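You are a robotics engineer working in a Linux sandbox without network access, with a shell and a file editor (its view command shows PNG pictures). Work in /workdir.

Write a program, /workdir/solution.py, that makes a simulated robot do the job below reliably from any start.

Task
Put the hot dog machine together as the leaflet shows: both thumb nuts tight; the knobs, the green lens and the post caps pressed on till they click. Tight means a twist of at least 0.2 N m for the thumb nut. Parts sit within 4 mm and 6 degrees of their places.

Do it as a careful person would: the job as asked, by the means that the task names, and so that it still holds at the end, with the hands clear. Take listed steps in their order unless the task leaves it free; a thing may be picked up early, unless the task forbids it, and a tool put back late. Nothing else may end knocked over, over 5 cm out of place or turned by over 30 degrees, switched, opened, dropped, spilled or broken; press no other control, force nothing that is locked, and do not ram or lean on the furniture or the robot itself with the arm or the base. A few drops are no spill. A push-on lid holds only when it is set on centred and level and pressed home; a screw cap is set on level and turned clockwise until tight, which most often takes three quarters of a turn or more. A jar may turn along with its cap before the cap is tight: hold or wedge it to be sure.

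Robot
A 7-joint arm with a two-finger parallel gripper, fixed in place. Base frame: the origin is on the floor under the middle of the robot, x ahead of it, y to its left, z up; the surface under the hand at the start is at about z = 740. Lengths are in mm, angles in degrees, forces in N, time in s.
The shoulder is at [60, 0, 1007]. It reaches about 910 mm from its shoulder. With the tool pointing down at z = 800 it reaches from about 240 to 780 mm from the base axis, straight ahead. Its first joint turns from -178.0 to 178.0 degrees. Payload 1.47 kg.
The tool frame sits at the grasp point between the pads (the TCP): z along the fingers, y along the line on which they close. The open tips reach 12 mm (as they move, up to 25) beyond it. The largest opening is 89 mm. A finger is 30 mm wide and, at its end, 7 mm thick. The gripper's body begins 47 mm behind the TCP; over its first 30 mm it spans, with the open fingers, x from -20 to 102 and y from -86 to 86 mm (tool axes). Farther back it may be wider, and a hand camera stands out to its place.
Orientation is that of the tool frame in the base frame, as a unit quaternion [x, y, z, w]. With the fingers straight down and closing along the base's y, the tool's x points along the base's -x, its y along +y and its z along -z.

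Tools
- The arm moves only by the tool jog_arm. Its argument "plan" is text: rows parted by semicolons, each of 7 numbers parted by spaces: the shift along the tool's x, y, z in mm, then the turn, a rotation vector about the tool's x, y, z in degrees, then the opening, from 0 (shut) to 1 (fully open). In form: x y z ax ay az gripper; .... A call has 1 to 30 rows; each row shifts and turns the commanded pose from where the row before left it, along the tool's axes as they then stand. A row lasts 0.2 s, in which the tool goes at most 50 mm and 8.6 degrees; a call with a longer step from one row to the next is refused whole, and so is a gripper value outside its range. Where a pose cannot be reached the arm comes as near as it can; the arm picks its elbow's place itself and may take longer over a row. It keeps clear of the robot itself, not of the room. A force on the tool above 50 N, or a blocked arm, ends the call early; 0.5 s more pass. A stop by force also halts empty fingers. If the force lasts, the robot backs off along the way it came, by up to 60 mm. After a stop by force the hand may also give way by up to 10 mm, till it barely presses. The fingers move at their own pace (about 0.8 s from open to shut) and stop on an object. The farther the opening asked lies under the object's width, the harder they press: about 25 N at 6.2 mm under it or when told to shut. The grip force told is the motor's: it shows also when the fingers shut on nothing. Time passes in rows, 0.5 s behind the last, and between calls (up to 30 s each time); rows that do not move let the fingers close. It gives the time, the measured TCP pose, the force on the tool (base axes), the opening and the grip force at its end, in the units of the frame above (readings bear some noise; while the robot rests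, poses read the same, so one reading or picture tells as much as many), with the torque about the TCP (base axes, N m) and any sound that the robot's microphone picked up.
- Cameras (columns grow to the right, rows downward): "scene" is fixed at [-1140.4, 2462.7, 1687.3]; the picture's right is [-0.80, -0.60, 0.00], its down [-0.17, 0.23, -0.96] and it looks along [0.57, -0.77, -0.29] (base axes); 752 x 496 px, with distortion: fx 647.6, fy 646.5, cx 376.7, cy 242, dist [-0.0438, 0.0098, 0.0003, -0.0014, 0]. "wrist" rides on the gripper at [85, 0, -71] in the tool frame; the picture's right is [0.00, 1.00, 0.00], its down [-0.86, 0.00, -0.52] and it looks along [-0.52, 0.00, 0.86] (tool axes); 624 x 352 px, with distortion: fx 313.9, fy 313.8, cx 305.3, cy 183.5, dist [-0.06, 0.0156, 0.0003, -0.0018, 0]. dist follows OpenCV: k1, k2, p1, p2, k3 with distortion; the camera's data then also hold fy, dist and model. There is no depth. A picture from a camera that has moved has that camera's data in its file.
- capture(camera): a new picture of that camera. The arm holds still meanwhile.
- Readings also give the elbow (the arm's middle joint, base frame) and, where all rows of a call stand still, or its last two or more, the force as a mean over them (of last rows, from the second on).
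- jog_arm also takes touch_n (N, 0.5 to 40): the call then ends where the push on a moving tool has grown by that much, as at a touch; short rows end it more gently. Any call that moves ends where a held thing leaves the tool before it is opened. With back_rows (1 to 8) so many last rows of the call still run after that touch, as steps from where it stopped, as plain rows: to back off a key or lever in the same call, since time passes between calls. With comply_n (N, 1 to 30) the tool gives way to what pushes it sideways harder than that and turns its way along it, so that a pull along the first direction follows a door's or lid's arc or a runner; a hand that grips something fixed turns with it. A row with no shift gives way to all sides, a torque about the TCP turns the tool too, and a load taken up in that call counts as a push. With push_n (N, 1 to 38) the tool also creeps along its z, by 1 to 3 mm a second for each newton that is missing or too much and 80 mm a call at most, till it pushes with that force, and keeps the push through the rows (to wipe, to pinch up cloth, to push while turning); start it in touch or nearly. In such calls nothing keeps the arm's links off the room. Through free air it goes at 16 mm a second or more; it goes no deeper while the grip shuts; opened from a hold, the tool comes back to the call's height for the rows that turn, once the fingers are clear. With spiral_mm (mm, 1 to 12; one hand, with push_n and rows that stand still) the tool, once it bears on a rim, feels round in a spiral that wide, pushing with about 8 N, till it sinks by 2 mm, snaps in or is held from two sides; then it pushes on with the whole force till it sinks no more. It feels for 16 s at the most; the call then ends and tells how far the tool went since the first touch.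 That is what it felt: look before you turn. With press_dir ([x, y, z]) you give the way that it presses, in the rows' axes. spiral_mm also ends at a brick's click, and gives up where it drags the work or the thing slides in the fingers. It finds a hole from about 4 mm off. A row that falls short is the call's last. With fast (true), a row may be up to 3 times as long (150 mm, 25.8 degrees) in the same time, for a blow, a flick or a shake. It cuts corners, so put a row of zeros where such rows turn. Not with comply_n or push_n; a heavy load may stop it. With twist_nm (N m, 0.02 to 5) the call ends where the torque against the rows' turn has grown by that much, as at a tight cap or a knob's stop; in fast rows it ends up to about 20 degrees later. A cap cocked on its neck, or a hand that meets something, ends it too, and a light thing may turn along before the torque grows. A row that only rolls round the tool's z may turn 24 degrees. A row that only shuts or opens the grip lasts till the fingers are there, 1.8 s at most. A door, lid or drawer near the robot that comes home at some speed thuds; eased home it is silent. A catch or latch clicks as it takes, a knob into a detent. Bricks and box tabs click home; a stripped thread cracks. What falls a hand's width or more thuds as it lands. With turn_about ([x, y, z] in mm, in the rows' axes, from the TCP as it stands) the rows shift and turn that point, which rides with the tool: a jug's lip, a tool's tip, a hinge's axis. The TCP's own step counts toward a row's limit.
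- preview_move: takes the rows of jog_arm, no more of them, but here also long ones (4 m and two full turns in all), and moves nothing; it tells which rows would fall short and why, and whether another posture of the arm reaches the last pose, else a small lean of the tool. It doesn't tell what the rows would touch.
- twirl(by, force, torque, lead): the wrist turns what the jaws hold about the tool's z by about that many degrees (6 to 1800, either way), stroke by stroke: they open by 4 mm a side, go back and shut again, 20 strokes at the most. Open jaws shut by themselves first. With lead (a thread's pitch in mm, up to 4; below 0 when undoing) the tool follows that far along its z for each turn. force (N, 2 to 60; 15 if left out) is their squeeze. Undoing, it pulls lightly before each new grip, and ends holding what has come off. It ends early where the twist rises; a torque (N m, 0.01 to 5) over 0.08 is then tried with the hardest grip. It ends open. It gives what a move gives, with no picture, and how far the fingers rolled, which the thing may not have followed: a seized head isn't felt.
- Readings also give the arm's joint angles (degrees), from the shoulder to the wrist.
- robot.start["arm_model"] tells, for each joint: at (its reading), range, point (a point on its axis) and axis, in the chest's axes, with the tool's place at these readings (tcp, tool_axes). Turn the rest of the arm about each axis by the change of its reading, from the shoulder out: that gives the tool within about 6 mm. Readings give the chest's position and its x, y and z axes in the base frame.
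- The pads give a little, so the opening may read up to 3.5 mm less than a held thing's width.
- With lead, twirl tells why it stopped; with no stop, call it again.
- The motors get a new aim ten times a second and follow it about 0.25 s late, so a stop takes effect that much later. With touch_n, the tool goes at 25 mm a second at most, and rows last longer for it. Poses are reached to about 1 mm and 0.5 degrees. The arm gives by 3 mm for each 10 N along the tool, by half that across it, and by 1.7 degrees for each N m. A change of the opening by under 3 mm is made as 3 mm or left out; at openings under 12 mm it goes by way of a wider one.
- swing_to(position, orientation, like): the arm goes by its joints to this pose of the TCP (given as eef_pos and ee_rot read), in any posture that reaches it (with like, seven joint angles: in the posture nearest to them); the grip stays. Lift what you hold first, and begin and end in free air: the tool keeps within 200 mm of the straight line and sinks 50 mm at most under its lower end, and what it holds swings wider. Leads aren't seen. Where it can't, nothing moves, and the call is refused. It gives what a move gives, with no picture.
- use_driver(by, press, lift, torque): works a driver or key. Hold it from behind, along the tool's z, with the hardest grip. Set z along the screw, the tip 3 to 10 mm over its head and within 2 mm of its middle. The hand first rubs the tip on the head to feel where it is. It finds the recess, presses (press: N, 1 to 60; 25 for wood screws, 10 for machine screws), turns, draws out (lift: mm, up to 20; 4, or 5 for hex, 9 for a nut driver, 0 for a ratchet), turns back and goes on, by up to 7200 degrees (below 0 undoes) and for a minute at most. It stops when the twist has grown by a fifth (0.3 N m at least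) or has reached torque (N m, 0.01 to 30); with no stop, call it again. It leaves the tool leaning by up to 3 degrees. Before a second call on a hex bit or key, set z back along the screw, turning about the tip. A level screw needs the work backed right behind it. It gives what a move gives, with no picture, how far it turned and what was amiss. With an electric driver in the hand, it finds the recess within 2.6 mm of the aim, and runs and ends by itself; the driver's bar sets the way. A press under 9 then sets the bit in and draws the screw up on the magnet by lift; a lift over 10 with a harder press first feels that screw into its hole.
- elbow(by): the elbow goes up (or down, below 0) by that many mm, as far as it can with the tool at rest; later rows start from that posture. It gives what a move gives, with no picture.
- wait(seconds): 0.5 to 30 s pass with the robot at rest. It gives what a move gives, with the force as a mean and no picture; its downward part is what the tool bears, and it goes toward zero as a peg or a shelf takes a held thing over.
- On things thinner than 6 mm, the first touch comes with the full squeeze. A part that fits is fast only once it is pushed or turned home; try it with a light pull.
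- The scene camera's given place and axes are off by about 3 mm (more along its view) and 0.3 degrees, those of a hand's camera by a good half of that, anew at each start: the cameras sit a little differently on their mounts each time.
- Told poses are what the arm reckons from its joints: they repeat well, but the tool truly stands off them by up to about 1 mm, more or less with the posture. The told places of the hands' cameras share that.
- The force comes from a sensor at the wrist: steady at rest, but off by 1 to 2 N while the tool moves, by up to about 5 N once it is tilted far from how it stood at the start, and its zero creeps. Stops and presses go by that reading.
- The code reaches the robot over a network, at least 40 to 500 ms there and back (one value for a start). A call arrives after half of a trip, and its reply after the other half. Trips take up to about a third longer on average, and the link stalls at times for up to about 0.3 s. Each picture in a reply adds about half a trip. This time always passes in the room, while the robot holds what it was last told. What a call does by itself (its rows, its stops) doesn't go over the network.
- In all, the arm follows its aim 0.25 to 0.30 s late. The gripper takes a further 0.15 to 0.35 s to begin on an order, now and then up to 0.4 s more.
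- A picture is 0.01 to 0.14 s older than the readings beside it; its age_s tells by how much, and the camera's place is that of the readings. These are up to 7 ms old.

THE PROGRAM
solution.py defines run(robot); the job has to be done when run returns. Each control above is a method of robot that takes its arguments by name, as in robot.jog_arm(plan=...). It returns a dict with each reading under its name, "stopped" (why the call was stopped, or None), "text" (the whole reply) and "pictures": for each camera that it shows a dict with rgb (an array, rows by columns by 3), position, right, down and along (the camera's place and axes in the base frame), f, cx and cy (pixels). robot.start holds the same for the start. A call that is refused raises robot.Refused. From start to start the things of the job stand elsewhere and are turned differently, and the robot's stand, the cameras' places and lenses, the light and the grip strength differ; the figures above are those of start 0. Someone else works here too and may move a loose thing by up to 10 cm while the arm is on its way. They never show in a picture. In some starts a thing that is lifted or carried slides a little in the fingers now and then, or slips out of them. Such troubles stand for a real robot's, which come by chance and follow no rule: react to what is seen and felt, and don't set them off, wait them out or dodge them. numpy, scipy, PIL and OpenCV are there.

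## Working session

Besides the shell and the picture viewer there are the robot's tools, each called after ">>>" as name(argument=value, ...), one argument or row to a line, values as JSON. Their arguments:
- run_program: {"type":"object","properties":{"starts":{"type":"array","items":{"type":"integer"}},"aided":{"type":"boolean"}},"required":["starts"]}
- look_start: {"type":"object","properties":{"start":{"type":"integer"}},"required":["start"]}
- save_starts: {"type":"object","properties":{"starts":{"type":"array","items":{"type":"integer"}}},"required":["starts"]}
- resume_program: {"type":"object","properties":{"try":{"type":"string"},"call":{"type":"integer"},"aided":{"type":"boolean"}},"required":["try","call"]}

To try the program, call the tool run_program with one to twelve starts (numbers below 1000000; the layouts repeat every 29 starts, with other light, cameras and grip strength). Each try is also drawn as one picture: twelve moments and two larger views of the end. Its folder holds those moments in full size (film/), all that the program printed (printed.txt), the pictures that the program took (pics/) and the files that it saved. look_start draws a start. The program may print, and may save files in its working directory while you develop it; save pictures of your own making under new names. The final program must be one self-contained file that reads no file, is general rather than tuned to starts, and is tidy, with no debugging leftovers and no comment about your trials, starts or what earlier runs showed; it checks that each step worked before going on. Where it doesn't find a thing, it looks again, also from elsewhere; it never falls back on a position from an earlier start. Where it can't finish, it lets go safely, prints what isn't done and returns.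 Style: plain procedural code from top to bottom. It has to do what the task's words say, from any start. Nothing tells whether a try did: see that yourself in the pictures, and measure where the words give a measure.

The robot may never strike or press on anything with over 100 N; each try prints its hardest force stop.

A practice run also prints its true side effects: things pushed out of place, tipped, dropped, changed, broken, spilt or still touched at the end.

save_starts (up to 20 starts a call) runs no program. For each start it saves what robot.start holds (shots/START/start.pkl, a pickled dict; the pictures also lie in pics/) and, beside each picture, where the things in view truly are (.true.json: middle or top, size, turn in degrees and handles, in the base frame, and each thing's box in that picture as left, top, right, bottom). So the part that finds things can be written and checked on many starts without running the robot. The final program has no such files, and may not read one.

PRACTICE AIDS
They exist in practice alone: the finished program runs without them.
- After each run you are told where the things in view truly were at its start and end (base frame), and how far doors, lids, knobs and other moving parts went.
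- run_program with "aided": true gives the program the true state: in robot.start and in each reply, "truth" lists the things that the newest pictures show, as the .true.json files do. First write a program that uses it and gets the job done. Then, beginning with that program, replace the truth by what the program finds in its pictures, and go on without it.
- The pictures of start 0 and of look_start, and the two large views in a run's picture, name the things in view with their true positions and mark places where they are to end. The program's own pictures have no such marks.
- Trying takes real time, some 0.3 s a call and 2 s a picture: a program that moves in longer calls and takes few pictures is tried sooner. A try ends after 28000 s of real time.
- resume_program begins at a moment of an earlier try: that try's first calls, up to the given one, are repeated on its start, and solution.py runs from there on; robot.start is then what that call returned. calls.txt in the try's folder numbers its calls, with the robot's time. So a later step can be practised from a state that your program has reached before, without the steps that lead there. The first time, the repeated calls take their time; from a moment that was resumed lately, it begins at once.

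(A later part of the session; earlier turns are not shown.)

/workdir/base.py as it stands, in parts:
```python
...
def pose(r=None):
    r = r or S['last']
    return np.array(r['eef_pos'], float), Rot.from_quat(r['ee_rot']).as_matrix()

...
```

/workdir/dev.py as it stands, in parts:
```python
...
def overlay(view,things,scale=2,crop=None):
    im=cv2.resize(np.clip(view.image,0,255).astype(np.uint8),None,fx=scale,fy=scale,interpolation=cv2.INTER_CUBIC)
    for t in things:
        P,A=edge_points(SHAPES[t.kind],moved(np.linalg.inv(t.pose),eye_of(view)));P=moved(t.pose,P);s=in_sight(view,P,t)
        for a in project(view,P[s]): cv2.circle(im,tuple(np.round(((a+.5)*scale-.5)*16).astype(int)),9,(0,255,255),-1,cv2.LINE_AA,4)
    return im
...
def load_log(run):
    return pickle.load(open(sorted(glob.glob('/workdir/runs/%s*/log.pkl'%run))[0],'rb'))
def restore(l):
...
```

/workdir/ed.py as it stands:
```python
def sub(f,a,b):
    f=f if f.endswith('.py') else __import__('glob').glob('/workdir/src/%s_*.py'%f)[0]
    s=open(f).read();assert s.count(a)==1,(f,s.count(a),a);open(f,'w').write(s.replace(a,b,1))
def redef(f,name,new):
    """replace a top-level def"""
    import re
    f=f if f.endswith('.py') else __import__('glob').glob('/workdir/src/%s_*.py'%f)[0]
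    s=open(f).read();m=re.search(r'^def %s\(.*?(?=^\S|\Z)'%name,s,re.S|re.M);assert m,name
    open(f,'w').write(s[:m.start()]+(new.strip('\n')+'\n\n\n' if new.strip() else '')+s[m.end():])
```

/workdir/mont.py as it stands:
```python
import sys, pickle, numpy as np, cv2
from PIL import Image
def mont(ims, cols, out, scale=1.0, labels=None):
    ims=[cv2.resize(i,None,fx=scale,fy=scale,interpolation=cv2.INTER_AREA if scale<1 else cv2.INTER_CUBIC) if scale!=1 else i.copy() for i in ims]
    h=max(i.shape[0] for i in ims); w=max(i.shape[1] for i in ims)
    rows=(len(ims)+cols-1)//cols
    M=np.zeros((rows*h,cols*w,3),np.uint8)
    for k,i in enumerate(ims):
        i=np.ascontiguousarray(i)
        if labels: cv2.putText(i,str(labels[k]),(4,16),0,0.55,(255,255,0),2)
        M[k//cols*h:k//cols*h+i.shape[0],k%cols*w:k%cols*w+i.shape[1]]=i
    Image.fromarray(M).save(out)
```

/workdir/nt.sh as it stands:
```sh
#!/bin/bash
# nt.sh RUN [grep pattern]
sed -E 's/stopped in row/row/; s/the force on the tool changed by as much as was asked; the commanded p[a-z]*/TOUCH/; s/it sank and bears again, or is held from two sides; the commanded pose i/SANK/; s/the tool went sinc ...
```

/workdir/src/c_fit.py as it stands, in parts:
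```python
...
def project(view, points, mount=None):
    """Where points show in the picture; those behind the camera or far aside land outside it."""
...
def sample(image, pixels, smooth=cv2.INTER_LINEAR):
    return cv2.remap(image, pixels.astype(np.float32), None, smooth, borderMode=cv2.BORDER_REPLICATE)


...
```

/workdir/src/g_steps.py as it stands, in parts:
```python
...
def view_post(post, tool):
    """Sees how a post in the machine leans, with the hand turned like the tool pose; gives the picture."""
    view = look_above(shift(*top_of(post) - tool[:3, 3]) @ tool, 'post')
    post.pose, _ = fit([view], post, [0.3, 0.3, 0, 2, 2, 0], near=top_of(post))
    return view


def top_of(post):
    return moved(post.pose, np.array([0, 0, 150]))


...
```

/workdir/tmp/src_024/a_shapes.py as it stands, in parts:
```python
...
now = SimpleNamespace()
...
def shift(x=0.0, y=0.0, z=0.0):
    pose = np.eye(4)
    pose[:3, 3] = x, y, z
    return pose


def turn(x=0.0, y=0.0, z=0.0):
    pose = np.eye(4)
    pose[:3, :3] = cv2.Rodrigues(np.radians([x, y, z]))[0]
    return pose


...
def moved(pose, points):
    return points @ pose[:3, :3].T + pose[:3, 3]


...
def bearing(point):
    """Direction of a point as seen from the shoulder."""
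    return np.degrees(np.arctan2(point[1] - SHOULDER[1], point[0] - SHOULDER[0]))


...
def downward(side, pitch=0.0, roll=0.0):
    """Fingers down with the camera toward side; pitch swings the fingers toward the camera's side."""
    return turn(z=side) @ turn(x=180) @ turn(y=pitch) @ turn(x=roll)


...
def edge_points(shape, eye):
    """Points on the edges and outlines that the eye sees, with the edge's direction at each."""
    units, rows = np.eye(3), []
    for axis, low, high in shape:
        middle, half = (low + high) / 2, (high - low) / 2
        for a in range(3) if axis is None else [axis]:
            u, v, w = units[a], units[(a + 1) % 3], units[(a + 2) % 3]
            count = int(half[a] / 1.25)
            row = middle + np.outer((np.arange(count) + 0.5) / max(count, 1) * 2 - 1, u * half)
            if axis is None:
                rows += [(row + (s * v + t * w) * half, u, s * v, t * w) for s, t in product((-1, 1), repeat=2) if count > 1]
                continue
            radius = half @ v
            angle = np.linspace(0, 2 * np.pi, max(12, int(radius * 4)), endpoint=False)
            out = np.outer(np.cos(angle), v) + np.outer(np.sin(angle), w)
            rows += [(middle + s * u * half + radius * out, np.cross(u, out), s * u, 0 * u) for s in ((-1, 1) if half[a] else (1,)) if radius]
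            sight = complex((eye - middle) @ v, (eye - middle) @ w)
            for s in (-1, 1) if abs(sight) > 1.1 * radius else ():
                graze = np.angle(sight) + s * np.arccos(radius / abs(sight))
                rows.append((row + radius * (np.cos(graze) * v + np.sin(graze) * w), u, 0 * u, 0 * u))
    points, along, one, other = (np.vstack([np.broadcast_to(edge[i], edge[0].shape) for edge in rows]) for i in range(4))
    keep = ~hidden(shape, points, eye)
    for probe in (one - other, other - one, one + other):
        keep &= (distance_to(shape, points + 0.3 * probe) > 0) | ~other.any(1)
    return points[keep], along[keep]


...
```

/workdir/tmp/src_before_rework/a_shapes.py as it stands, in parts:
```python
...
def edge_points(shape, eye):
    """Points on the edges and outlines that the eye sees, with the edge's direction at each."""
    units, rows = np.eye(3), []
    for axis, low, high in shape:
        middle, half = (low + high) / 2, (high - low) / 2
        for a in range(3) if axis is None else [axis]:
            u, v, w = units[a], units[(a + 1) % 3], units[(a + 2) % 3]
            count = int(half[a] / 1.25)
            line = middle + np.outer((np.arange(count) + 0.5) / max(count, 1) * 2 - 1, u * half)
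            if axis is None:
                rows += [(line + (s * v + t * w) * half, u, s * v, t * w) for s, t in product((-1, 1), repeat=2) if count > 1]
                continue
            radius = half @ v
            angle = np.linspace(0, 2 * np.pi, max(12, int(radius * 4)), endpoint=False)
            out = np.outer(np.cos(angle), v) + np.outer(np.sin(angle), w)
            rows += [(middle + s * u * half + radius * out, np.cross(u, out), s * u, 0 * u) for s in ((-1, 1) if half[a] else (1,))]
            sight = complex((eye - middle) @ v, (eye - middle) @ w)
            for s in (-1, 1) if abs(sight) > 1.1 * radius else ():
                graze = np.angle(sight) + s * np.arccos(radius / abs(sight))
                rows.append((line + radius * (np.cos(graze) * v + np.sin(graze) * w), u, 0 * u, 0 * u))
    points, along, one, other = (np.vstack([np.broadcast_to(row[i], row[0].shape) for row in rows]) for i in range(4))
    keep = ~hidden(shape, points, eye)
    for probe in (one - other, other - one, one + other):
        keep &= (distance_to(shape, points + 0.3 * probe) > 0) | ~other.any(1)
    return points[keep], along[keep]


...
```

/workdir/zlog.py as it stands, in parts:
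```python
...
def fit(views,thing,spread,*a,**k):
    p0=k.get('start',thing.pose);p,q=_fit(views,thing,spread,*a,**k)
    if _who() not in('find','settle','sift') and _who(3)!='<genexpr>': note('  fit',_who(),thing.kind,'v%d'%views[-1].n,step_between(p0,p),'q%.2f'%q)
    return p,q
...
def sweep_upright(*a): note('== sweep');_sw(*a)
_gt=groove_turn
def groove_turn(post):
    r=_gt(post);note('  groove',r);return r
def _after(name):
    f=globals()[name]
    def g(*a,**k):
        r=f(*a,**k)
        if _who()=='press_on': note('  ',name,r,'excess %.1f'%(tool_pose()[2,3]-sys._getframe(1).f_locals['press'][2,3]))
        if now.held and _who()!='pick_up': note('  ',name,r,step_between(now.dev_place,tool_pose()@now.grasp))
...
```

```bash
cd /workdir; for s in 97 101; do echo "--- $s"; ./nt.sh 026_start$s . 200 | awk '/== post/{p=1} p{print} /no pane/{exit}' | grep -v "find_standing" | cut -c1-170 | head -60; done
```

```text
--- 97
766 2287 == post at [566. 53. 748.] cost 9.4 open 34 roll -100 -108 lean 0 0 fit_part
771 2298 fit refit post v134 [ 2. -0.2 0. -0.1 -0.4 -0. ] q0.49
771 2298 !! MISHAP the post is not where it was tool [566. 54. 955.] open 50.4
782 2324 find holder 0/1 []
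792 2350 == post at [566. 53. 748.] cost 10.6 open 34 roll -100 -108 lean 0 0 fit_part
795 2354 fit refit post v141 [ 2.1 0. 0. -0.1 -0.7 0. ] q0.59
799 2359 fit refit post v142 [-1.3 -0.1 0. 0.1 0.3 0. ] q0.66
801 2363 held 17.6 F [0.7, -0.2, -1.0]
803 2372 feel_down True [ 0.1 0.3 17.4 0.2 -0.2 -0. ]
804 2372 . {'push_n': 10, 'spiral_mm': 3} {'went': [-2.2, 0.0, -0.8]} F [1.1, -1.1, 5.8] M [-0.01, -0.02, -0.02] open 17.6
804 2390 push_down None [ 0.3 0. -1.3 0.5 -0.2 -0.6]
809 2399 feel_down True excess -0.0
812 2406 REFUSED swing_to it found no way there; nothing moved [ 41.4 -53.5 -19.5 149.4 -15.8 82.7 18.2] [ 291. 55. 1005.]
814 2408 fit view_post post v143 [0.1 0. 0. 0. 0.1 0. ] q0.81
814 2408 fit <lambda> groove v143 [ 0.1 -0.2 0. -0. 0. 0. ] q0.40
814 2408 fit <lambda> groove v143 [ 0. 0.1 0. 0. -0. -0. ] q0.60
814 2408 fit <lambda> groove v143 [-0. 0.2 0. -0. -0. 0. ] q0.30
814 2408 fit <lambda> groove v143 [-0.1 -0. -0. -0. 0. -0. ] q0.25
814 2408 groove 90
814 2408 == post at [291. 55. 795.] cost 10.5 open 34 roll -18 -108 lean 0 0 fit_part
815 2411 REFUSED swing_to it found no way there; nothing moved [ 35.6 -52.2 -15.8 150.1 -12.6 81.2 32.2] [ 291. 55. 1002.]
816 2411 fit refit post v144 [-1.3 -0.5 0. -0. -0.1 0. ] q0.77
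820 2417 fit refit post v145 [-0.5 0.2 0. -0. -0.1 0. ] q0.76
822 2420 held 17.3 F [0.5, -0.1, -1.4]
824 2430 feel_down True [ 0. -0.8 0.1 -0.1 -0.1 -0. ]
829 2438 feel_down True excess 0.4
831 2444 REFUSED swing_to it found no way there; nothing moved [ 40.2 -52.9 -18.8 149.4 -14.9 82.3 17.4] [ 291. 55. 1005.]
833 2447 fit view_post post v146 [0.1 0. 0. 0.2 0.2 0. ] q0.75
833 2447 fit <lambda> groove v146 [-0.1 -0. 0. -0. -0. 0. ] q0.05
833 2447 fit <lambda> groove v146 [-0. -0.2 0. -0. 0. 0. ] q0.70
833 2447 fit <lambda> groove v146 [ 0. -0.1 0. 0. 0. 0. ] q0.00
833 2447 fit <lambda> groove v146 [ 0. 0. 0. 0. -0. 0.] q0.80
833 2447 groove 270
833 2447 == post at [291. 55. 795.] cost 10.9 open 34 roll -18 72 lean 0 0 fit_part
834 2449 REFUSED swing_to it found no way there; nothing moved [ 34.3 -51.6 -15. 150.1 -11.7 80.8 31.6] [ 291. 55. 1002.]
835 2449 fit refit post v147 [ 0.9 0.4 0. -0. -0.2 0. ] q0.85
839 2455 fit refit post v148 [ 1.4 0.4 0. 0. -0.6 -0. ] q0.89
841 2458 held 17.6 F [0.5, 0.0, -1.3]
843 2466 feel_down True [-1. -0.9 22.1 -0.1 0. -0.2]
844 2466 . {'push_n': 10, 'spiral_mm': 3} {'went': [-2.7, 0.0, -0.8]} F [2.2, -1.4, 6.1] M [-0.03, -0.17, -0.04] open 17.6
844 2483 push_down None [-1.2 -1.5 21.5 0.6 0.1 -1.1]
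846 2487 feel_down True [-1.1 -2. 21.2 -0.1 0.4 -0. ]
847 2487 . {'push_n': 10, 'spiral_mm': 4} {'went': [0.4, -0.2, -0.7]} F [-0.5, -1.2, 7.4] M [0.06, 0.13, -0.03] open 17.6
847 2505 push_down None [-1.1 -0.5 20.7 0.2 0.4 1. ]
849 2509 feel_down True [-0.2 -0.9 20.8 -0.4 0.1 -0.2]
850 2509 . {'push_n': 10, 'spiral_mm': 6} row 8: SANK {'went': [2.3, -0.5, -19.8]} F [0.3, -0.7, 0.4] M [0.08, 0.1, -0.02] open 17.6
850 2515 push_down None [ 1.9 0.2 0.8 -0.7 -0.4 -0.3]
855 2523 feel_down True excess 0.4
858 2528 REFUSED swing_to it found no way there; nothing moved [ 34.5 -51.5 -14.8 149.5 -11.9 81.4 13.5] [ 291. 55. 1005.]
860 2531 fit view_post post v149 [0.1 0.1 0. 0.5 0.2 0. ] q0.70
860 2531 fit <lambda> groove v149 [ 0.1 0.3 0. -0. 0. 0. ] q0.40
860 2531 fit <lambda> groove v149 [-0.1 -0. -0. 0. -0. 0. ] q0.30
860 2531 fit <lambda> groove v149 [-0. -0.2 0. 0. -0. -0. ] q0.45
860 2531 fit <lambda> groove v149 [ 0. 0.1 0. -0. -0. -0. ] q0.10
860 2531 groove 180
860 2531 == post at [291. 55. 795.] cost 11.8 open 34 roll 72 -108 lean 0 0 fit_part
863 2536 fit refit post v150 [ 0.8 0. 0. -0.1 -0.2 0. ] q0.93
867 2542 fit refit post v151 [ 0.4 -0.2 0. 0.1 -0.4 -0. ] q0.81
869 2545 held 17.6 F [0.6, -0.4, -1.5]
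872 2557 feel_down True [-1. 0.6 19.9 0.1 -0.1 -0. ]
--- 101
420 1278 == post at [539. -88. 748.] cost 10.1 open 34 roll 100 -145 lean 0 0 fit_part
424 1287 fit refit post v56 [ 1.1 1.1 0. 0.4 -0.6 -0. ] q0.75
428 1292 fit refit post v57 [-1.5 -0.2 0. 0. 0.6 -0. ] q0.86
430 1295 held 17.6 F [0.2, 0.7, -0.5]
433 1313 feel_down True [-0.9 0. 0.1 0.1 0.4 0.2]
438 1321 feel_down True excess 0.2
442 1331 straighten go_to [280. 258. 990.] [ -7. -41. 45. 137. 29. 76. 118.] -> [49. -2. 0. 93. 0. 90. -0.]
445 1335 fit view_post post v58 [-0. -0.1 0. -0.3 -0.2 0. ] q0.90
445 1335 fit <lambda> groove v58 [-0. -0.3 0. 0. 0. 0. ] q0.80
445 1335 fit <lambda> groove v58 [ 0. -0. 0. 0. -0. 0.] q0.10
445 1335 fit <lambda> groove v58 [-0.1 0.2 0. -0. -0. 0. ] q0.95
445 1335 fit <lambda> groove v58 [-0.1 0. 0. -0. 0. 0. ] q0.50
445 1335 groove 180
445 1335 == post at [280. 259. 795.] cost 10.2 open 34 roll 35 -145 lean 0 0 fit_part
447 1338 fit refit post v59 [-0.3 1.8 0. 0.9 0.3 0. ] q0.79
451 1343 fit refit post v60 [-0.5 -1.1 0. -0.3 0.2 0. ] q0.60
453 1346 held 17.6 F [0.2, 0.5, -0.8]
456 1360 feel_down True [-1.4 0.1 -0. -0.1 0.2 0.2]
461 1368 feel_down True excess -0.0
465 1376 fit view_post post v61 [-0.1 -0.2 0. -0. -0.1 -0. ] q0.76
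465 1376 fit <lambda> groove v61 [ 0. -0.2 0. 0. 0. -0. ] q0.70
465 1376 fit <lambda> groove v61 [ 0. 0.1 0. 0. -0. 0. ] q0.10
465 1376 fit <lambda> groove v61 [-0. 0.3 0. -0. 0. -0. ] q1.00
465 1376 fit <lambda> groove v61 [-0.1 -0.3 0. -0. 0. 0. ] q0.35
465 1376 groove 180
465 1376 == post at [280. 259. 795.] cost 11.4 open 34 roll 35 -145 lean 0 0 fit_part
467 1379 fit refit post v62 [ 1.8 -0. 0. -0. -0.5 0. ] q0.84
471 1384 fit refit post v63 [-1.1 0.2 0. 0. 0.2 0. ] q0.84
473 1388 held 17.6 F [0.4, 0.6, -0.6]
476 1401 feel_down True [-1.1 -0.4 -0.1 -0.2 0.1 -0.2]
481 1409 feel_down True excess 0.2
485 1418 fit view_post post v64 [-0.1 -0.2 0. 0.1 -0.2 0. ] q0.80
485 1418 fit <lambda> groove v64 [-0. -0.2 0. -0. 0. 0. ] q0.80
485 1418 fit <lambda> groove v64 [ 0. -0. 0. 0. 0. 0.] q0.10
485 1418 fit <lambda> groove v64 [-0.1 0.2 0. 0. 0. 0. ] q0.80
485 1418 fit <lambda> groove v64 [-0.1 0. 0. -0. 0. 0. ] q0.15
485 1418 groove 0
485 1418 == post at [536. 288. 748.] cost 9.6 open 34 roll -121 95 lean 0 0 fit_part
487 1424 fit refit post v65 [ 1. 1.3 0. 0.2 -0. 0. ] q0.83
491 1429 fit refit post v66 [-0.2 -0.4 0. 0. -0.1 0. ] q0.84
493 1432 held 17.6 F [0.2, 0.7, -0.7]
496 1448 feel_down True [ 1.2 0.7 -0.2 0.1 -0.1 -0.1]
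501 1456 feel_down True excess 0.1
503 1462 REFUSED swing_to it found no way there; nothing moved [ 7.1 -61.9 -10.9 154. -9.6 87.4 12.9] [ 251. -35. 1005.]
505 1464 fit view_post post v67 [-0.1 0. 0. -0.1 -0.1 0. ] q0.93
505 1464 fit <lambda> groove v67 [ 0.1 0.4 0. 0. -0. -0. ] q0.40
505 1464 fit <lambda> groove v67 [-0.1 0. 0. -0. -0. -0. ] q0.20
505 1464 fit <lambda> groove v67 [ 0. -0.2 0. -0. 0. -0. ] q0.45
505 1464 fit <lambda> groove v67 [0. 0.1 0. 0. 0. 0. ] q0.45
505 1464 groove 180
505 1464 == post at [251. -35. 795.] cost 10.7 open 34 roll -85 95 lean 0 0 fit_part
507 1468 fit refit post v68 [ 0.7 -0.4 0. 0.2 -0.2 -0. ] q0.97
511 1473 fit refit post v69 [-0.2 -0.2 -0. 0. 0.1 -0. ] q0.88
513 1476 held 17.6 F [0.5, 0.6, -0.7]
517 1490 feel_down True [-0. 0.2 -0.2 0.2 0. 0.1]
522 1499 feel_down True excess 0.1
524 1504 REFUSED swing_to it found no way there; nothing moved [ 9.2 -61.9 -12.5 153.8 -10.9 87.8 14.2] [ 251. -35. 1005.]
526 1506 fit view_post post v70 [-0. 0. 0. -0.1 -0.2 0. ] q0.84
526 1506 fit <lambda> groove v70 [-0. 0.2 0. 0. 0. 0. ] q0.10
526 1506 fit <lambda> groove v70 [-0.1 -0. -0. 0. 0. 0. ] q0.20
```

```bash
cd /workdir && export OMP_NUM_THREADS=1 && grep -h " groove [0-9]" runs/026_*/notes.txt | awk '{printf $4" "}'; cat > t47.py <<'E'
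from dev import *
ims=[];lab=[]
for run in sorted(glob.glob('runs/026_*')):
    L=load_log(run[5:])
    for i,l in enumerate(L):
        if l['tag'].startswith('look_from/look_above') and l['tag'].endswith('post'):
            v=restore(l);tip=(v.tool@shift(z=60))[:3,3];p=min((t for t in now.things if t.kind=='post'),key=lambda t:np.linalg.norm(top_of(t)-tip))
            if len(ims)<32 and (p.pose[2,3]>780 and not L[i+1]['tag'].startswith('pick_up/pick_up post')):
                c=project(v,top_of(p)[None])[0].round().astype(int);h=45
                im=np.pad(overlay(v,[],2),((h*2,)*2,(h*2,)*2,(0,0)));ims.append(im[c[1]*2-30:(c[1]+2*h)*2-30,c[0]*2:(c[0]+2*h)*2]);lab.append('%s %d'%(run[14:],i))
mont(ims,8,'/workdir/tmp/a.png',1,lab)
E
python3 t47.py
```

```text
0 0 180 180 0 180 270 270 180 0 0 0 0 0 180 180 180 180 0 0 90 270 180 0 0 0 180 180 270 90 0 180 180 180 180 180 180 180 270 90 180 0 270 180 180 270 
```

View /workdir/tmp/a.png

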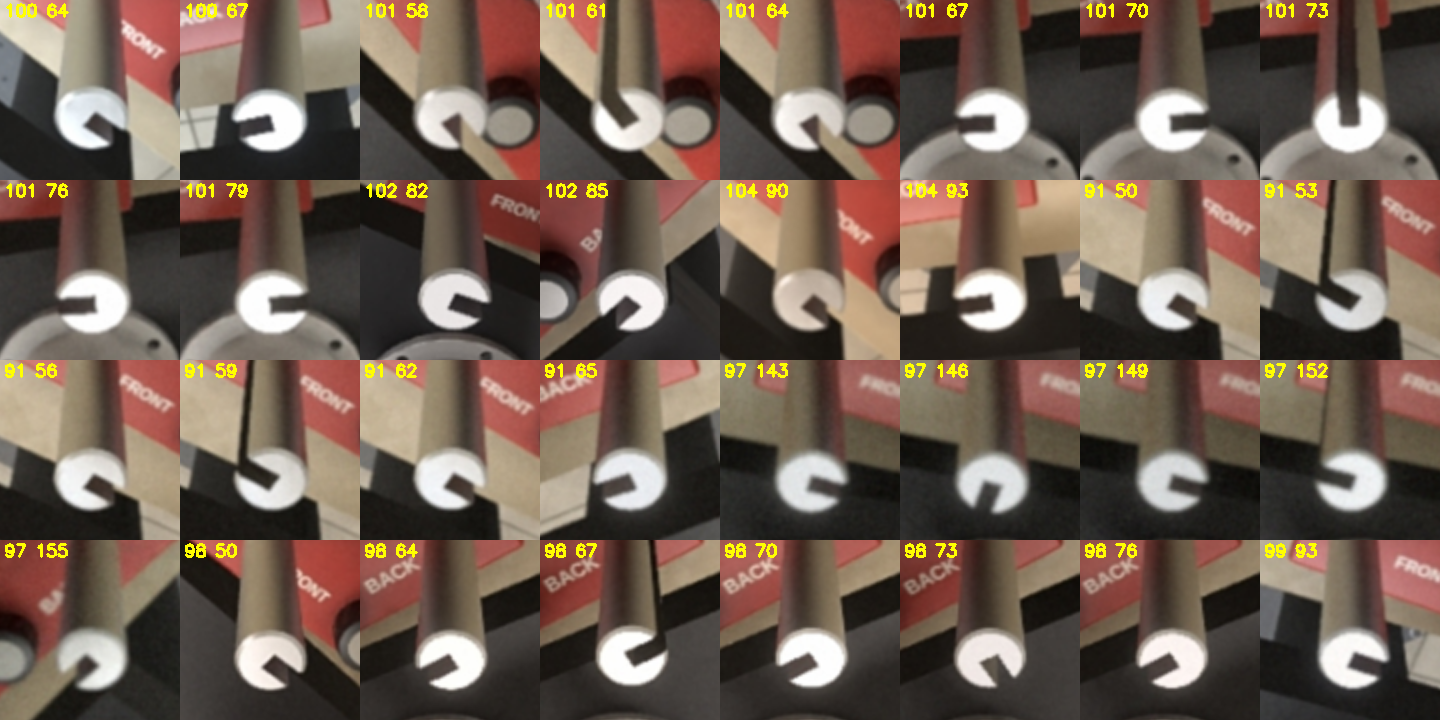

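```bash
cd /workdir && export OMP_NUM_THREADS=1 && python3 - <<'E'
from ed import *
redef('g','groove_turn','''
def groove_turn(post):
    """By how much the groove, a dark slot in the bright top of a post in the machine, is turned from where it was thought to be."""
    view = view_post(post, downward(bearing(post.pose[:3, 3])))
    slot = np.array([list(product((2.5, 4, 5.5), (-1, 0, 1), [150]))])
    return min((0, 90, 180, 270), key=lambda angle: sample(view.image, project(view, moved(post.pose @ turn(z=angle), slot))).mean())
''')
redef('a','line','')
import re
s=open('src/a_shapes.py').read();s=re.sub(r"    'groove': .*\n","",s);open('src/a_shapes.py','w').write(s)
sub('a',"for s in ((-1, 1) if half[a] else (1,)) if radius]","for s in ((-1, 1) if half[a] else (1,))]")
E
cat > t48.py <<'E'
from dev import *
slot = np.array([list(product((2.5, 4, 5.5), (-1, 0, 1), [150]))])
for run in sorted(glob.glob('runs/026_*'))+['runs/023_start0','runs/023_start5']:
    L=load_log(run[5:]);out=[]
    for i,l in enumerate(L):
        if l['tag'].startswith('look_from/look_above') and l['tag'].endswith('post'):
            v=restore(l);tip=(v.tool@shift(z=60))[:3,3];p=min((t for t in now.things if t.kind=='post'),key=lambda t:np.linalg.norm(top_of(t)-tip))
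            if p.pose[2,3]>780 and not L[i+1]['tag'].startswith('pick_up/pick_up post'):
                p.pose,q=fit([v],p,[0.3,0.3,0,2,2,0],near=top_of(p));b=np.array([sample(v.image, project(v, moved(p.pose @ turn(z=a), slot))).mean() for a in (0,90,180,270)]);s=np.sort(b)
                out.append('%d:%d(%.0f/%.0f)'%(i,b.argmin()*90,s[0],s[1]))
    print(run[5:],' '.join(out))
E
python3 t48.py; for s in 98 99; do echo "--- $s"; ./nt.sh 026_start$s . 200 | awk '/== post/{p=1} p{print} /MISHAP/&&p{n++; if(n>1) exit}' | grep -v "find_standing\|lambda\|REFUSED\|refit\|held" | cut -c1-170 | head -36; done
```

```text
026_start100 64:0(69/209) 67:0(61/212)
026_start101 58:0(107/200) 61:180(58/206) 64:0(103/203) 67:0(62/208) 70:180(60/203) 73:270(64/226) 76:0(66/211) 79:180(67/214)
026_start102 82:0(43/184) 85:0(63/210)
026_start104 90:0(72/171) 93:0(61/212)
026_start91 50:0(66/200) 53:180(34/176) 56:0(58/203) 59:180(37/183) 62:0(63/206) 65:0(72/198)
026_start97 143:0(68/200) 146:270(61/211) 149:0(62/182) 152:180(61/212) 155:0(70/198)
026_start98 50:0(57/206) 64:0(73/214) 67:180(48/199) 70:0(77/222) 73:90(76/209) 76:0(67/211)
026_start99 93:0(62/211) 96:180(55/190) 99:0(62/207) 102:180(54/190) 105:0(62/204) 108:180(57/203) 111:0(60/193) 114:180(61/206) 117:270(57/206) 120:180(24/131) 123:0(38/174) 126:0(53/190) 143:0(48/190) 146:180(35/179) 149:0(52/204)
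023_start0 58:0(56/192) 61:0(70/211)
023_start5 64:0(41/194) 67:0(45/205) 70:270(66/214) 73:0(49/208) 76:270(64/205) 87:180(76/194) 90:0(51/191)
--- 98
398 1186 == post at [ 551. -150. 748.] cost 9.9 open 34 roll 110 -130 lean 0 0 fit_part
401 1195 straighten go_to [243. -18. 862.] [ 41. -87. -54. 175. -54. 89. 47.] -> [-3. -2. -3. 93. 0. 90. -0.]
413 1227 feel_down True [-0.1 0.2 2.9 -0. -0.1 -0.2]
414 1227 . {'push_n': 10, 'spiral_mm': 3} {'went': [-0.4, 2.4, -1.1]} F [-0.9, -0.5, 6.3] M [-0.12, -0.03, 0.02] open 17.7
414 1244 push_down None [-3.2 0.3 1.7 -0. -0.1 -1.1]
419 1252 feel_down True excess 0.4
423 1260 fit view_post post v50 [-0.2 -0.2 0. -0.1 0. -0. ] q0.94
423 1260 groove 0
423 1260 == post at [535. 222. 748.] cost 9.8 open 34 roll -113 121 lean 0 0 fit_part
437 1290 feel_down True [-0.5 -1. 32.2 -0.3 -0.1 0.1]
438 1290 . {'push_n': 10, 'spiral_mm': 3} {'went': [-1.6, 2.2, -2.1]} F [0.1, 0.4, 8.0] M [-0.13, -0.11, -0.01] open 17.7
438 1307 push_down None [ 1.1 -0.6 30.1 -0.6 0.3 -0.5]
440 1310 feel_down True [ 0.3 -0.6 30.1 -0.6 -0.1 0.1]
441 1310 . {'push_n': 10, 'spiral_mm': 4} {'went': [0.1, 0.7, -2.2]} F [-0.5, 0.5, 8.2] M [-0.1, 0.02, -0.02] open 17.7
441 1327 push_down None [-0.1 -0.9 28. -0.6 0.2 -1. ]
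443 1330 feel_down True [-0.5 -0.1 28. -0.5 0.1 0.1]
444 1330 . {'push_n': 10, 'spiral_mm': 6} {'went': [5.2, -1.8, -1.7]} F [-2.4, 1.3, 7.4] M [0.05, 0.21, -0.02] open 18.0
444 1348 push_down None [-1.6 -4.4 26.5 -0. -0.4 -0.1]
445 1349 !! MISHAP the post did not go in tool [ 276. -105. 976.] open 17.7
451 1364 feel_down True [ 303.6 -288.3 -22.8 -0.5 1.1 178.1]
462 1388 find holder 0/1 []
472 1413 straighten go_to [ 502. -131. 1000.] [ 30. -24. -42. 136. -29. 43. 27.] -> [ 4. -3. -20. 93. -1. 89. 1.]
485 1440 straighten go_to [ 484. 203. 1000.] [-21. -22. 44. 135. 23. 41. -14.] -> [ 5. -2. 20. 92. 1. 90. -1.]
488 1446 == post at [534. 223. 748.] cost 11.4 open 34 roll -112 121 lean 0 0 fit_part
500 1474 feel_down True [ 0.8 0.6 -0.3 0.1 -0.1 -0.2]
505 1482 feel_down True excess -0.5
509 1491 straighten go_to [ 275. -102. 990.] [ 33. -68. -38. 149. -34. 93. -80.] -> [-10. -3. -15. 93. -1. 89. 1.]
513 1498 fit view_post post v64 [ 0.2 -0.2 0. 0. -0.1 0. ] q0.94
513 1498 groove 180
513 1498 == post at [ 275. -104. 795.] cost 9.4 open 34 roll -59 121 lean 0 0 fit_part
524 1522 feel_down True [ 1.1 0.2 1.4 -0.1 -0.1 0.1]
529 1530 feel_down True excess -0.8
533 1540 straighten go_to [ 275. -103. 990.] [ 49. -80. -42. 147. -43. 105. -68.] -> [-21. -2. -4. 92. -0. 90. 0.]
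536 1545 fit view_post post v67 [ 0.2 -0.1 0. 0.4 -0.3 0. ] q0.95
536 1545 groove 180
536 1545 == post at [ 275. -104. 795.] cost 11.0 open 34 roll -59 121 lean 0 0 fit_part
--- 99
572 1900 == post at [613. 142. 748.] cost 9.6 open 34 roll -102 -111 lean 0 0 fit_part
584 1933 feel_down True [ 0.9 0.8 -0. 0.2 -0.2 0.2]
589 1943 feel_down True excess -0.2
593 1952 fit view_post post v93 [ 0.1 0. 0. -0.2 0.1 -0. ] q0.94
593 1952 groove 180
593 1952 == post at [324. 89. 795.] cost 9.7 open 34 roll 69 -111 lean 0 0 fit_part
605 1983 feel_down True [-0.9 0.9 -0. 0. 0. -0.2]
610 1993 feel_down True excess -0.5
614 2002 fit view_post post v96 [-0.1 0. 0. 0.3 0.2 -0. ] q0.72
614 2002 groove 180
614 2002 == post at [324. 89. 795.] cost 12.2 open 34 roll -111 69 lean 0 0 fit_part
625 2033 feel_down True [ 0.9 1.7 -0. 0.1 -0.1 -0. ]
630 2043 feel_down True excess -0.5
634 2050 fit view_post post v99 [ 0.1 0. 0. -0.4 -0. -0. ] q0.96
634 2050 groove 180
634 2050 == post at [324. 89. 795.] cost 11.2 open 34 roll 69 -111 lean 0 0 fit_part
646 2081 feel_down True [-0.1 0.8 -0.2 -0. 0.2 -0. ]
651 2091 feel_down True excess -0.4
655 2100 fit view_post post v102 [ 0. -0. 0. -0.2 0.1 0. ] q0.90
655 2100 groove 180
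655 2100 == post at [324. 89. 795.] cost 12.6 open 34 roll 69 -111 lean 0 0 fit_part
667 2131 feel_down True [-0.2 0.6 -0.2 -0.1 -0. 0.2]
672 2141 feel_down True excess -0.4
676 2150 fit view_post post v105 [-0.2 -0.1 0. -0.2 -0.2 0. ] q0.94
676 2150 groove 180
676 2150 == post at [324. 89. 795.] cost 11.1 open 34 roll -111 69 lean 0 0 fit_part
688 2183 feel_down True [ 0.7 0.8 0.2 0.1 -0.2 0.3]
693 2192 feel_down True excess -0.3
697 2200 fit view_post post v108 [ 0.1 -0. 0. -0.2 0. 0. ] q0.91
697 2200 groove 180
697 2200 == post at [324. 89. 795.] cost 11.1 open 34 roll -111 69 lean 0 0 fit_part
708 2231 feel_down True [ 0.9 1.3 -0. 0.1 -0.2 -0. ]
713 2241 feel_down True excess -0.4
718 2250 fit view_post post v111 [-0. -0. 0. -0.1 0.1 0. ] q0.93
718 2250 groove 180
718 2250 == post at [324. 89. 795.] cost 11.9 open 34 roll 69 -111 lean 0 0 fit_part
```

```bash
cd /workdir && f(){ echo "--- $1"; ./nt.sh 026_start$1 . 200 | awk -v a=$2 -v b=$3 '$1>=a&&$1<=b' | grep -v "find_standing\|lambda\|REFUSED\|refit\|held\|push_n" | cut -c1-150; }; for s in 97 104 100 99 102 98; do echo "-- $s"; ./nt.sh 026_start$s "MISHAP" 120 | head -11; done
```

```text
-- 97
 98 286 !! MISHAP the strip did not go in tool [424. 32. 874.] open 12.0
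143 431 !! MISHAP the strip did not go in tool [426. 24. 875.] open 12.5
200 578 !! MISHAP the strip is not where it was tool [347. 382. 778.] open 27.5
269 746 !! MISHAP the roller is not where it was tool [328. 181. 781.] open 33.6
369 1004 !! MISHAP the cover is not where it was tool [ 340. -591. 865.] open 88.8
522 1496 !! MISHAP the arm was stopped on its way tool [ 361. -300. 906.] open 0.0
546 1552 !! MISHAP there is no way to grip the nut tool [ 385. -271. 873.] open 88.8
566 1620 !! MISHAP there is no way to grip the nut tool [ 386. -274. 872.] open 88.8
607 1775 !! MISHAP the arm was stopped on its way tool [ 369. -294. 787.] open 0.0
771 2298 !! MISHAP the post is not where it was tool [566. 54. 955.] open 50.4
1102 2859 !! MISHAP the pane did not go into the grooves tool [ 277. -98. 1073.] open 4.0
-- 104
115 337 !! MISHAP the strip did not go in tool [412. -24. 869.] open 12.0
169 503 !! MISHAP the strip did not go in tool [415. -22. 874.] open 12.0
286 797 !! MISHAP the roller is not where it was tool [434. 466. 780.] open 31.3
311 858 !! MISHAP the roller is not where it was tool [434. 466. 785.] open 31.3
336 920 !! MISHAP the roller is not where it was tool [434. 466. 782.] open 31.3
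-- 100
385 1190 !! MISHAP the lens does not sit right tool [307. 92. 843.] open 0.0
-- 99
195 533 !! MISHAP the fingers met something beside the roller tool [394. 162. 785.] open 40.3
220 601 !! MISHAP the fingers met something beside the roller tool [394. 162. 785.] open 39.5
247 676 !! MISHAP the fingers met something beside the roller tool [394. 163. 785.] open 39.5
273 749 !! MISHAP the fingers met something beside the roller tool [395. 162. 785.] open 39.5
299 821 !! MISHAP the fingers met something beside the roller tool [394. 161. 786.] open 40.0
839 2582 !! MISHAP the post did not go in tool [ 310. -206. 975.] open 17.2
967 2940 !! MISHAP the post did not go in tool [ 311. -208. 976.] open 17.2
1095 3355 !! MISHAP there is no way to grip the post tool [ 224. -68. 1027.] open 88.4
1155 3557 !! MISHAP there is no way to grip the post tool [ 341. -100. 957.] open 88.4
1194 3722 !! MISHAP there is no way to grip the post tool [ 227. -41. 1107.] open 88.4
1278 3996 !! MISHAP the fingers missed the post tool [224. 118. 769.] open 34.1
-- 102
 89 211 !! MISHAP the arm was stopped on its way tool [294. 487. 832.] open 0.0
117 276 !! MISHAP the strip is not where it was tool [261. 487. 770.] open 30.8
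280 641 !! MISHAP the roller is not where it was tool [356. 310. 781.] open 31.3
-- 98
445 1349 !! MISHAP the post did not go in tool [ 276. -105. 976.] open 17.7
681 1819 !! MISHAP the cap is not where it was tool [ 589. -434. 766.] open 41.1
719 1903 !! MISHAP the arm was stopped on its way tool [ 417. -131. 927.] open 0.0
```

```bash
cd /workdir && f(){ echo "--- $1"; ./nt.sh 026_start$1 . 200 | awk -v a=$2 -v b=$3 '$1>=a&&$1<=b' | grep -v "find_standing\|lambda\|REFUSED\|held\|push_n\|straighten" | cut -c1-140; }; f 97 60 230; f 104 75 205; f 100 365 400
```

```text
--- 97
 61 166 fit refit tray v18 [1.2 0.7 0. 0. 0. 0.2] q0.92
 65 172 fit refit tray v19 [ 0.6 0.1 0. 0. 0. -0.1] q0.75
 70 190 feel_down True [ 0.3 0.4 -0.1 0.1 0. 0.2]
 75 198 feel_down True excess -0.0
 76 199 == strip at [289. 503. 740.] cost 12.0 open 28 roll -26 -10 lean 0 0 fit_part
 81 214 fit refit strip v20 [ 0.9 -1.3 0. 0. 0. -0.2] q0.79
 85 221 fit refit strip v21 [-0.1 0.1 0. 0. 0. -0. ] q0.74
 90 236 feel_down True [ 0.2 0.1 15.4 0.1 0. 0. ]
 91 241 push_down None [-0.8 0.2 6.4 0.4 3.3 0.3]
 93 246 feel_down True [-1.1 0.1 6.2 0.4 3.3 0.3]
 94 263 push_down None [-1. -0.4 5.4 0.4 3.1 2.2]
 96 267 feel_down True [-4.5 -4.7 16. -0.2 3.8 3.4]
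 97 284 push_down None [ -4.4 -10.6 15.3 -0.3 3. 3.5]
 98 286 !! MISHAP the strip did not go in tool [424. 32. 874.] open 12.0
104 302 feel_down True [-149.2 458.2 -65.7 -0.4 0. 43.4]
124 350 examine strip [291. 502. 754.] v25 True [290. 502. 754.] yaw 38 tilt 0 True q0.85
124 350 truth [([290.0, 502.0, 754.0], -52.0, 0)]
124 350 == strip at [290. 502. 740.] cost 12.8 open 28 roll -26 -10 lean 0 0 fit_part
126 359 fit refit strip v28 [ 0.1 -0.1 0. 0. 0. 0. ] q0.86
130 366 fit refit strip v29 [-0.1 0.3 0. 0. 0. -0.1] q0.72
135 381 feel_down True [ 0.2 -0. 16.3 -0.3 0.7 0. ]
136 386 push_down None [-0.1 -0.1 11.5 0. 2.5 0.4]
138 391 feel_down True [-0.7 -0.2 11.2 0. 2.3 0.4]
139 408 push_down None [-1. 0.3 10.4 -0.1 1.6 0.6]
141 412 feel_down True [-1.7 -0.4 13.9 -0.1 2.1 0.3]
142 429 push_down None [-0.7 -0.9 9.8 0.2 1.4 -1.2]
143 431 !! MISHAP the strip did not go in tool [426. 24. 875.] open 12.5
149 446 feel_down True [-149.5 458. -59.5 -0.3 0.5 42.8]
170 496 examine strip [291. 501. 754.] v33 True [291. 502. 754.] yaw 36 tilt 0 True q0.79
170 496 truth [([291.0, 502.0, 754.0], -54.0, 0)]
170 496 == strip at [291. 502. 740.] cost 13.3 open 28 roll -28 -10 lean 0 0 fit_part
173 505 fit refit strip v36 [-0.3 -0.6 0. 0. 0. 0.1] q0.81
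177 512 fit refit strip v37 [-0. 0.2 0. 0. 0. -0.1] q0.70
182 528 feel_down True [ 0.2 0.2 7.5 0.1 -0. 0. ]
183 546 push_down None [-0.9 0.6 -0.1 -0.6 0.1 0.6]
188 554 feel_down True excess 0.2
189 555 == strip at [321. 384. 740.] cost 12.1 open 28 roll -53 30 lean 0 0 fit_part
196 572 fit refit strip v38 [ 2.6 -0.6 0. 0. 0. -0.9] q0.33
200 578 fit refit strip v39 [-0.7 -0.9 0. 0. 0. 0.9] q0.28
200 578 !! MISHAP the strip is not where it was tool [347. 382. 778.] open 27.5
222 633 examine strip [323. 378. 754.] v43 True [323. 378. 754.] yaw 3 tilt 0 True q0.76
222 633 truth [([323.0, 378.0, 754.0], -87.0, 0)]
222 633 == strip at [323. 378. 740.] cost 13.3 open 28 roll -50 30 lean 0 0 fit_part
225 644 fit refit strip v46 [-0.1 -0.3 0. 0. 0. 0. ] q0.73
229 650 fit refit strip v47 [-0.6 0.3 0. 0. 0. -0.2] q0.72
--- 104
 78 204 fit refit strip v20 [0.1 1.9 0. 0. 0. 0.1] q0.89
 82 211 fit refit strip v21 [-0.1 -0.4 0. 0. 0. 0.1] q0.69
 86 225 feel_down True [0.1 0.2 0.3 0.1 0.2 0.1]
 91 233 feel_down True excess -0.5
 92 234 == strip at [337. 701. 740.] cost 27.2 open 28 roll 69 6 lean 15 15 fit_part
 96 245 fit refit strip v22 [ 1.5 -0.7 0. 0. 0. 0.1] q0.96
101 253 fit refit strip v23 [-0.2 0.4 0. 0. 0. 0. ] q0.90
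107 275 feel_down True [-0.6 -0.2 5.9 -0.1 0.2 -0.1]
108 292 push_down None [-0.1 0.5 6. -0.4 -0.1 2.3]
110 297 feel_down True [-0.8 1.6 11.2 -0.9 -0.7 4.1]
111 314 push_down None [-0. -0.1 10.9 -0.7 -0.5 3.4]
113 318 feel_down True [-1.3 2.2 11.1 -1. -0.3 3.9]
114 336 push_down None [ 4. 1.8 10.8 -0.8 -0.5 4.4]
115 337 !! MISHAP the strip did not go in tool [412. -24. 869.] open 12.0
121 360 feel_down True [-93.9 727.1 -74.7 0.4 -0.2 128.9]
147 422 examine strip [336. 703. 754.] v27 True [336. 703. 754.] yaw 131 tilt 0 True q0.89
147 422 truth [([335.0, 703.0, 754.0], -139.0, 0)]
147 422 == strip at [336. 703. 740.] cost 28.1 open 28 roll 69 6 lean 15 15 fit_part
150 435 fit refit strip v30 [-0.2 0.4 0. 0. 0. -0. ] q0.98
155 443 fit refit strip v31 [0. 0. 0. 0. 0. 0.] q0.89
161 465 feel_down True [ 0.7 -0.4 7.6 0.2 -0.4 -0. ]
162 478 push_down None [-1.3 -0.5 5. -0.1 -0.2 -0.1]
164 483 feel_down True [-0.3 -0.6 5.3 -0.1 -0.2 -0.1]
165 488 push_down None [-1.3 -0.3 5.6 -0.6 -0.8 -0.1]
167 493 feel_down True [ 0.1 -0.4 5.8 -0.6 -0.7 -0.1]
168 501 push_down None [-0.8 -1.5 5.8 -0. -0.7 -0.6]
169 503 !! MISHAP the strip did not go in tool [415. -22. 874.] open 12.0
175 523 feel_down True [-95.1 726.1 -74.4 -0. -0.1 129.1]
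198 581 examine strip [335. 702. 754.] v35 True [335. 703. 754.] yaw 131 tilt 0 True q0.81
198 581 truth [([334.0, 702.0, 754.0], -139.0, 0)]
198 581 == strip at [335. 703. 740.] cost 28.4 open 28 roll 70 6 lean 15 15 fit_part
202 596 fit refit strip v38 [ 0.2 0.2 0. 0. 0. -0. ] q0.93
--- 100
368 1153 fit refit lens v51 [ 0.1 0.8 0. 0. 0. -0. ] q0.79
373 1171 feel_down True [-0.5 -0.1 7.4 -0.3 -0.3 0. ]
374 1174 push_down None [-0.7 0.2 2.3 0.1 -0.4 0.1]
379 1181 feel_down True excess 3.4
380 1184 push_down None excess 1.8
383 1187 feel_down True excess 3.3
384 1189 push_down None excess 1.9
385 1190 !! MISHAP the lens does not sit right tool [307. 92. 843.] open 0.0
```

```bash
cd /workdir && cat > ins.py <<'E'
"""insertion histories: ins.py kind glob"""
import glob,re,sys,collections
R=collections.defaultdict(list)
for f in sorted(glob.glob('runs/%s*/notes.txt'%sys.argv[1])):
    cur=None
    for l in open(f):
        m=re.search(r'== (\w+) at.* lean (\d+) (\d+) (\w+)',l)
        if m:
            cur=[] if m.group(4)=='fit_part' else None
            if cur is not None: R[m.group(1)].append((f[6:8]+'s'+f.split('start')[1].split('/')[0]+'@'+l.split()[0]+('L' if m.group(3)!='0' else ''),cur))
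        if cur is None: continue
        m=re.search(r'(feel_down|push_down) \w+ \[(.*)\]',l)
        if m: cur.append(('f' if m.group(1)[0]=='f' else 'p')+'%.0f'%float(m.group(2).split()[2]))
        if 'MISHAP' in l: cur.append('!'+l.split('MISHAP')[1].split('tool')[0].split()[-1]);cur=None
for k in sys.argv[2:]:
    rs=[(n,h) for n,h in R[k] if h and h[0][0]=='f'];easy=collections.Counter(h[0] for n,h in rs if len(h)==1)
    two=collections.Counter(' '.join(h) for n,h in rs if len(h)==2 and '!' not in h[1])
    print(k,len(rs),'direct',dict(easy),'| one spiral',dict(two))
    for n,h in rs:
        if len(h)>2 or '!' in h[-1]: print('    ',n,' '.join(h[:12]),h[-1] if len(h)>12 else '')
E
python3 ins.py '02[2346]' tray strip roller cover nut lens knob post cap | sed 's/f-0/f0/g; s/p-0/p0/g'
```

```text
tray 22 direct {'f0': 9, 'f0': 12} | one spiral {'f7 p6': 1}
strip 51 direct {'f0': 7, 'f0': 13, 'f2': 1, 'f1': 2} | one spiral {'f9 p0': 2, 'f8 p0': 3, 'f-4 p-5': 1, 'f5 p-4': 1, 'f7 p-1': 1, 'f4 p-1': 1, 'f8 p-1': 1, 'f8 p1': 1, 'f8 p0': 3, 'f9 p1': 1, 'f7 p1': 1, 'f7 p0': 1, 'f7 p0': 1, 'f4 p4': 1, 'f9 p3': 1}
     22s0@154 f4 p2 !right 
     22s24@67L f5 p5 f9 p4 
     22s5@90L f5 p5 f7 p4 
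     23s5@87L f5 p5 f6 p6 f10 p6 !in 
     26s104@92L f6 p6 f11 p11 f11 p11 !in 
     26s104@147L f8 p5 f5 p6 f6 p6 !in 
     26s97@76 f15 p6 f6 p5 f16 p15 !in 
     26s97@124 f16 p12 f11 p10 f14 p10 !in 
roller 107 direct {'f0': 64, 'f0': 31, 'f1': 5, 'f2': 4, 'f-1': 1} | one spiral {}
     24s6@521L f0 !found 
     24s9@432L f0 !roller 
cover 39 direct {'f3': 14, 'f6': 2, 'f2': 1, 'f4': 18, 'f5': 1} | one spiral {'f36 p2': 1, 'f41 p6': 1, 'f10 p3': 1}
nut 36 direct {'f6': 9, 'f5': 14} | one spiral {'f11 p5': 4, 'f11 p2': 1, 'f12 p4': 1, 'f11 p4': 2, 'f12 p5': 3, 'f12 p6': 1}
     24s2@701L f6 !nut 
lens 17 direct {'f3': 3, 'f2': 4} | one spiral {'f7 p2': 3, 'f9 p2': 1, 'f8 p2': 2, 'f7 p1': 3}
     26s100@360L f7 p2 !right 
knob 30 direct {} | one spiral {'f10 p1': 10, 'f11 p1': 7, 'f11 p2': 5, 'f12 p1': 2, 'f12 p2': 1, 'f12 p3': 1, 'f10 p0': 1, 'f11 p0': 1, 'f12 p0': 1}
     24s2@1282 f10 p0 !found 
post 67 direct {'f-1': 1, 'f0': 26, 'f0': 21, 'f2': 2, 'f1': 1} | one spiral {'f18 p-2': 2, 'f12 p-8': 1, 'f18 p0': 1, 'f18 p-1': 3, 'f20 p0': 2, 'f17 p-1': 1, 'f3 p2': 1}
     23s5@564 f19 p19 f19 p18 f18 p17 !in 
     26s97@833 f22 p22 f21 p21 f21 p1 
     26s98@423 f32 p30 f30 p28 f28 p26 !in 
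     26s99@820 f20 p18 f18 p16 f17 p15 !in 
     26s99@948 f20 p18 f18 p16 f17 p15 !in 
cap 20 direct {'f2': 18, 'f3': 1} | one spiral {}
     22s16@554L f9 p7 f2 
```

```bash
cd /workdir && export OMP_NUM_THREADS=1; f(){ echo "--- $1"; ./nt.sh 026_start$1 . 200 | awk -v a=$2 -v b=$3 '$1>=a&&$1<=b' | grep -v "find_standing\|lambda\|REFUSED\|held\|push_n\|straighten" | cut -c1-130; }; f 104 275 360;  f 102 272 280; f 97 260 269; f 99 185 220;  f 99 315 330; f 100 386 425
```

```text
--- 104
277 778 feel_down True excess -0.6
278 779 == roller at [434. 466. 764.] cost 15.3 open 31 roll -51 78 lean 0 10 fit_part
282 790 fit refit roller v46 [-0.4 0.4 0. 0. 0. -0.9] q0.61
286 797 fit refit roller v47 [-0. -1.4 0. 0. 0. -0.1] q0.29
286 797 !! MISHAP the roller is not where it was tool [434. 466. 780.] open 31.3
305 844 examine roller [434. 468. 764.] v51 True [434. 468. 764.] yaw 1 tilt 0 True q0.78
305 844 truth [([432.0, 510.0, 764.0], 1.0, 6), ([433.0, 468.0, 764.0], 1.0, 6)]
305 844 == roller at [434. 468. 764.] cost 17.0 open 31 roll -50 77 lean 0 0 fit_part
307 852 fit refit roller v54 [-0.2 -1.7 0. 0. 0. -0.9] q0.66
311 858 fit refit roller v55 [-0. 0.8 0. 0. 0. 0. ] q0.25
311 858 !! MISHAP the roller is not where it was tool [434. 466. 785.] open 31.3
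330 905 examine roller [434. 467. 764.] v59 True [434. 468. 764.] yaw 1 tilt 0 True q0.76
330 905 truth [([432.0, 510.0, 764.0], 1.0, 6), ([433.0, 468.0, 764.0], 1.0, 6)]
330 905 == roller at [434. 468. 764.] cost 17.3 open 31 roll -50 77 lean 0 0 fit_part
332 913 fit refit roller v62 [-0.3 -1.6 0. 0. 0. -1. ] q0.64
336 920 fit refit roller v63 [-0. 1.2 0. 0. 0. -0. ] q0.25
336 920 !! MISHAP the roller is not where it was tool [434. 466. 782.] open 31.3
355 968 examine roller [435. 468. 764.] v67 True [434. 468. 764.] yaw 1 tilt 0 True q0.71
355 968 truth [([432.0, 510.0, 764.0], 1.0, 6), ([433.0, 468.0, 764.0], 1.0, 6)]
355 968 == roller at [434. 468. 764.] cost 18.2 open 28 roll -50 -102 lean 0 10 fit_part
357 976 fit refit roller v70 [-0.9 -1.2 0. 0. 0. -1. ] q0.66
--- 102
272 624 == roller at [356. 311. 764.] cost 15.6 open 31 roll -46 -80 lean 0 10 fit_part
276 635 fit refit roller v54 [-0.9 0.1 0. 0. 0. 1.5] q0.57
280 641 fit refit roller v55 [ 0. -0.7 0. 0. 0. 1.1] q0.22
280 641 !! MISHAP the roller is not where it was tool [356. 310. 781.] open 31.3
--- 97
261 729 feel_down True excess 0.1
262 730 == roller at [326. 179. 764.] cost 13.7 open 34 roll -41 -78 lean 0 10 fit_part
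265 740 fit refit roller v50 [-0.8 -2.3 0. 0. 0. 1.7] q0.57
269 746 fit refit roller v51 [-0. 1.6 0. 0. 0. 0.1] q0.29
269 746 !! MISHAP the roller is not where it was tool [328. 181. 781.] open 33.6
--- 99
188 515 feel_down True excess -0.3
189 517 == roller at [393. 161. 764.] cost 13.9 open 40 roll -29 -83 lean 0 10 fit_part
192 526 fit refit roller v36 [-0.9 -0.9 0. 0. 0. 0.4] q0.84
195 533 !! MISHAP the fingers met something beside the roller tool [394. 162. 785.] open 40.3
212 579 examine roller [394. 161. 764.] v40 True [393. 160. 764.] yaw 177 tilt 0 True q0.79
212 579 truth [([395.0, 160.0, 764.0], -3.0, 6)]
212 579 == roller at [393. 160. 764.] cost 15.1 open 40 roll -29 97 lean 0 10 fit_part
217 594 fit refit roller v43 [ 0.1 -1.4 0. 0. 0. 0.6] q0.82
220 601 !! MISHAP the fingers met something beside the roller tool [394. 162. 785.] open 39.5
--- 99
319 876 examine roller [393. 160. 764.] v68 True [394. 160. 764.] yaw 177 tilt 0 True q0.85
319 876 truth [([395.0, 160.0, 764.0], -3.0, 6)]
319 876 == roller at [394. 160. 764.] cost 16.9 open 34 roll -29 -83 lean 0 10 fit_part
324 892 fit refit roller v71 [ 0.2 -1.6 0. 0. 0. 0.6] q0.83
328 899 fit refit roller v72 [-0. 1.5 0. 0. 0. -0.1] q0.54
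--- 100
406 1240 examine lens [314. 94. 803.] v55 True [314. 94. 804.] yaw 3 tilt 1 False q0.87
406 1240 truth [([314.0, 94.0, 804.0], -123.0, 0)]
411 1260 feel_down True excess 2.9
412 1262 push_down None excess 1.4
413 1264 == knob at [ 579. -176. 740.] cost 12.7 open 50 roll 4 3 lean 0 0 fit_part
418 1276 fit refit knob v58 [-0.2 0. 0. 0. 0. 0. ] q1.07
422 1281 fit refit knob v59 [-0.6 -0.1 0. 0. 0. 0. ] q0.96
```

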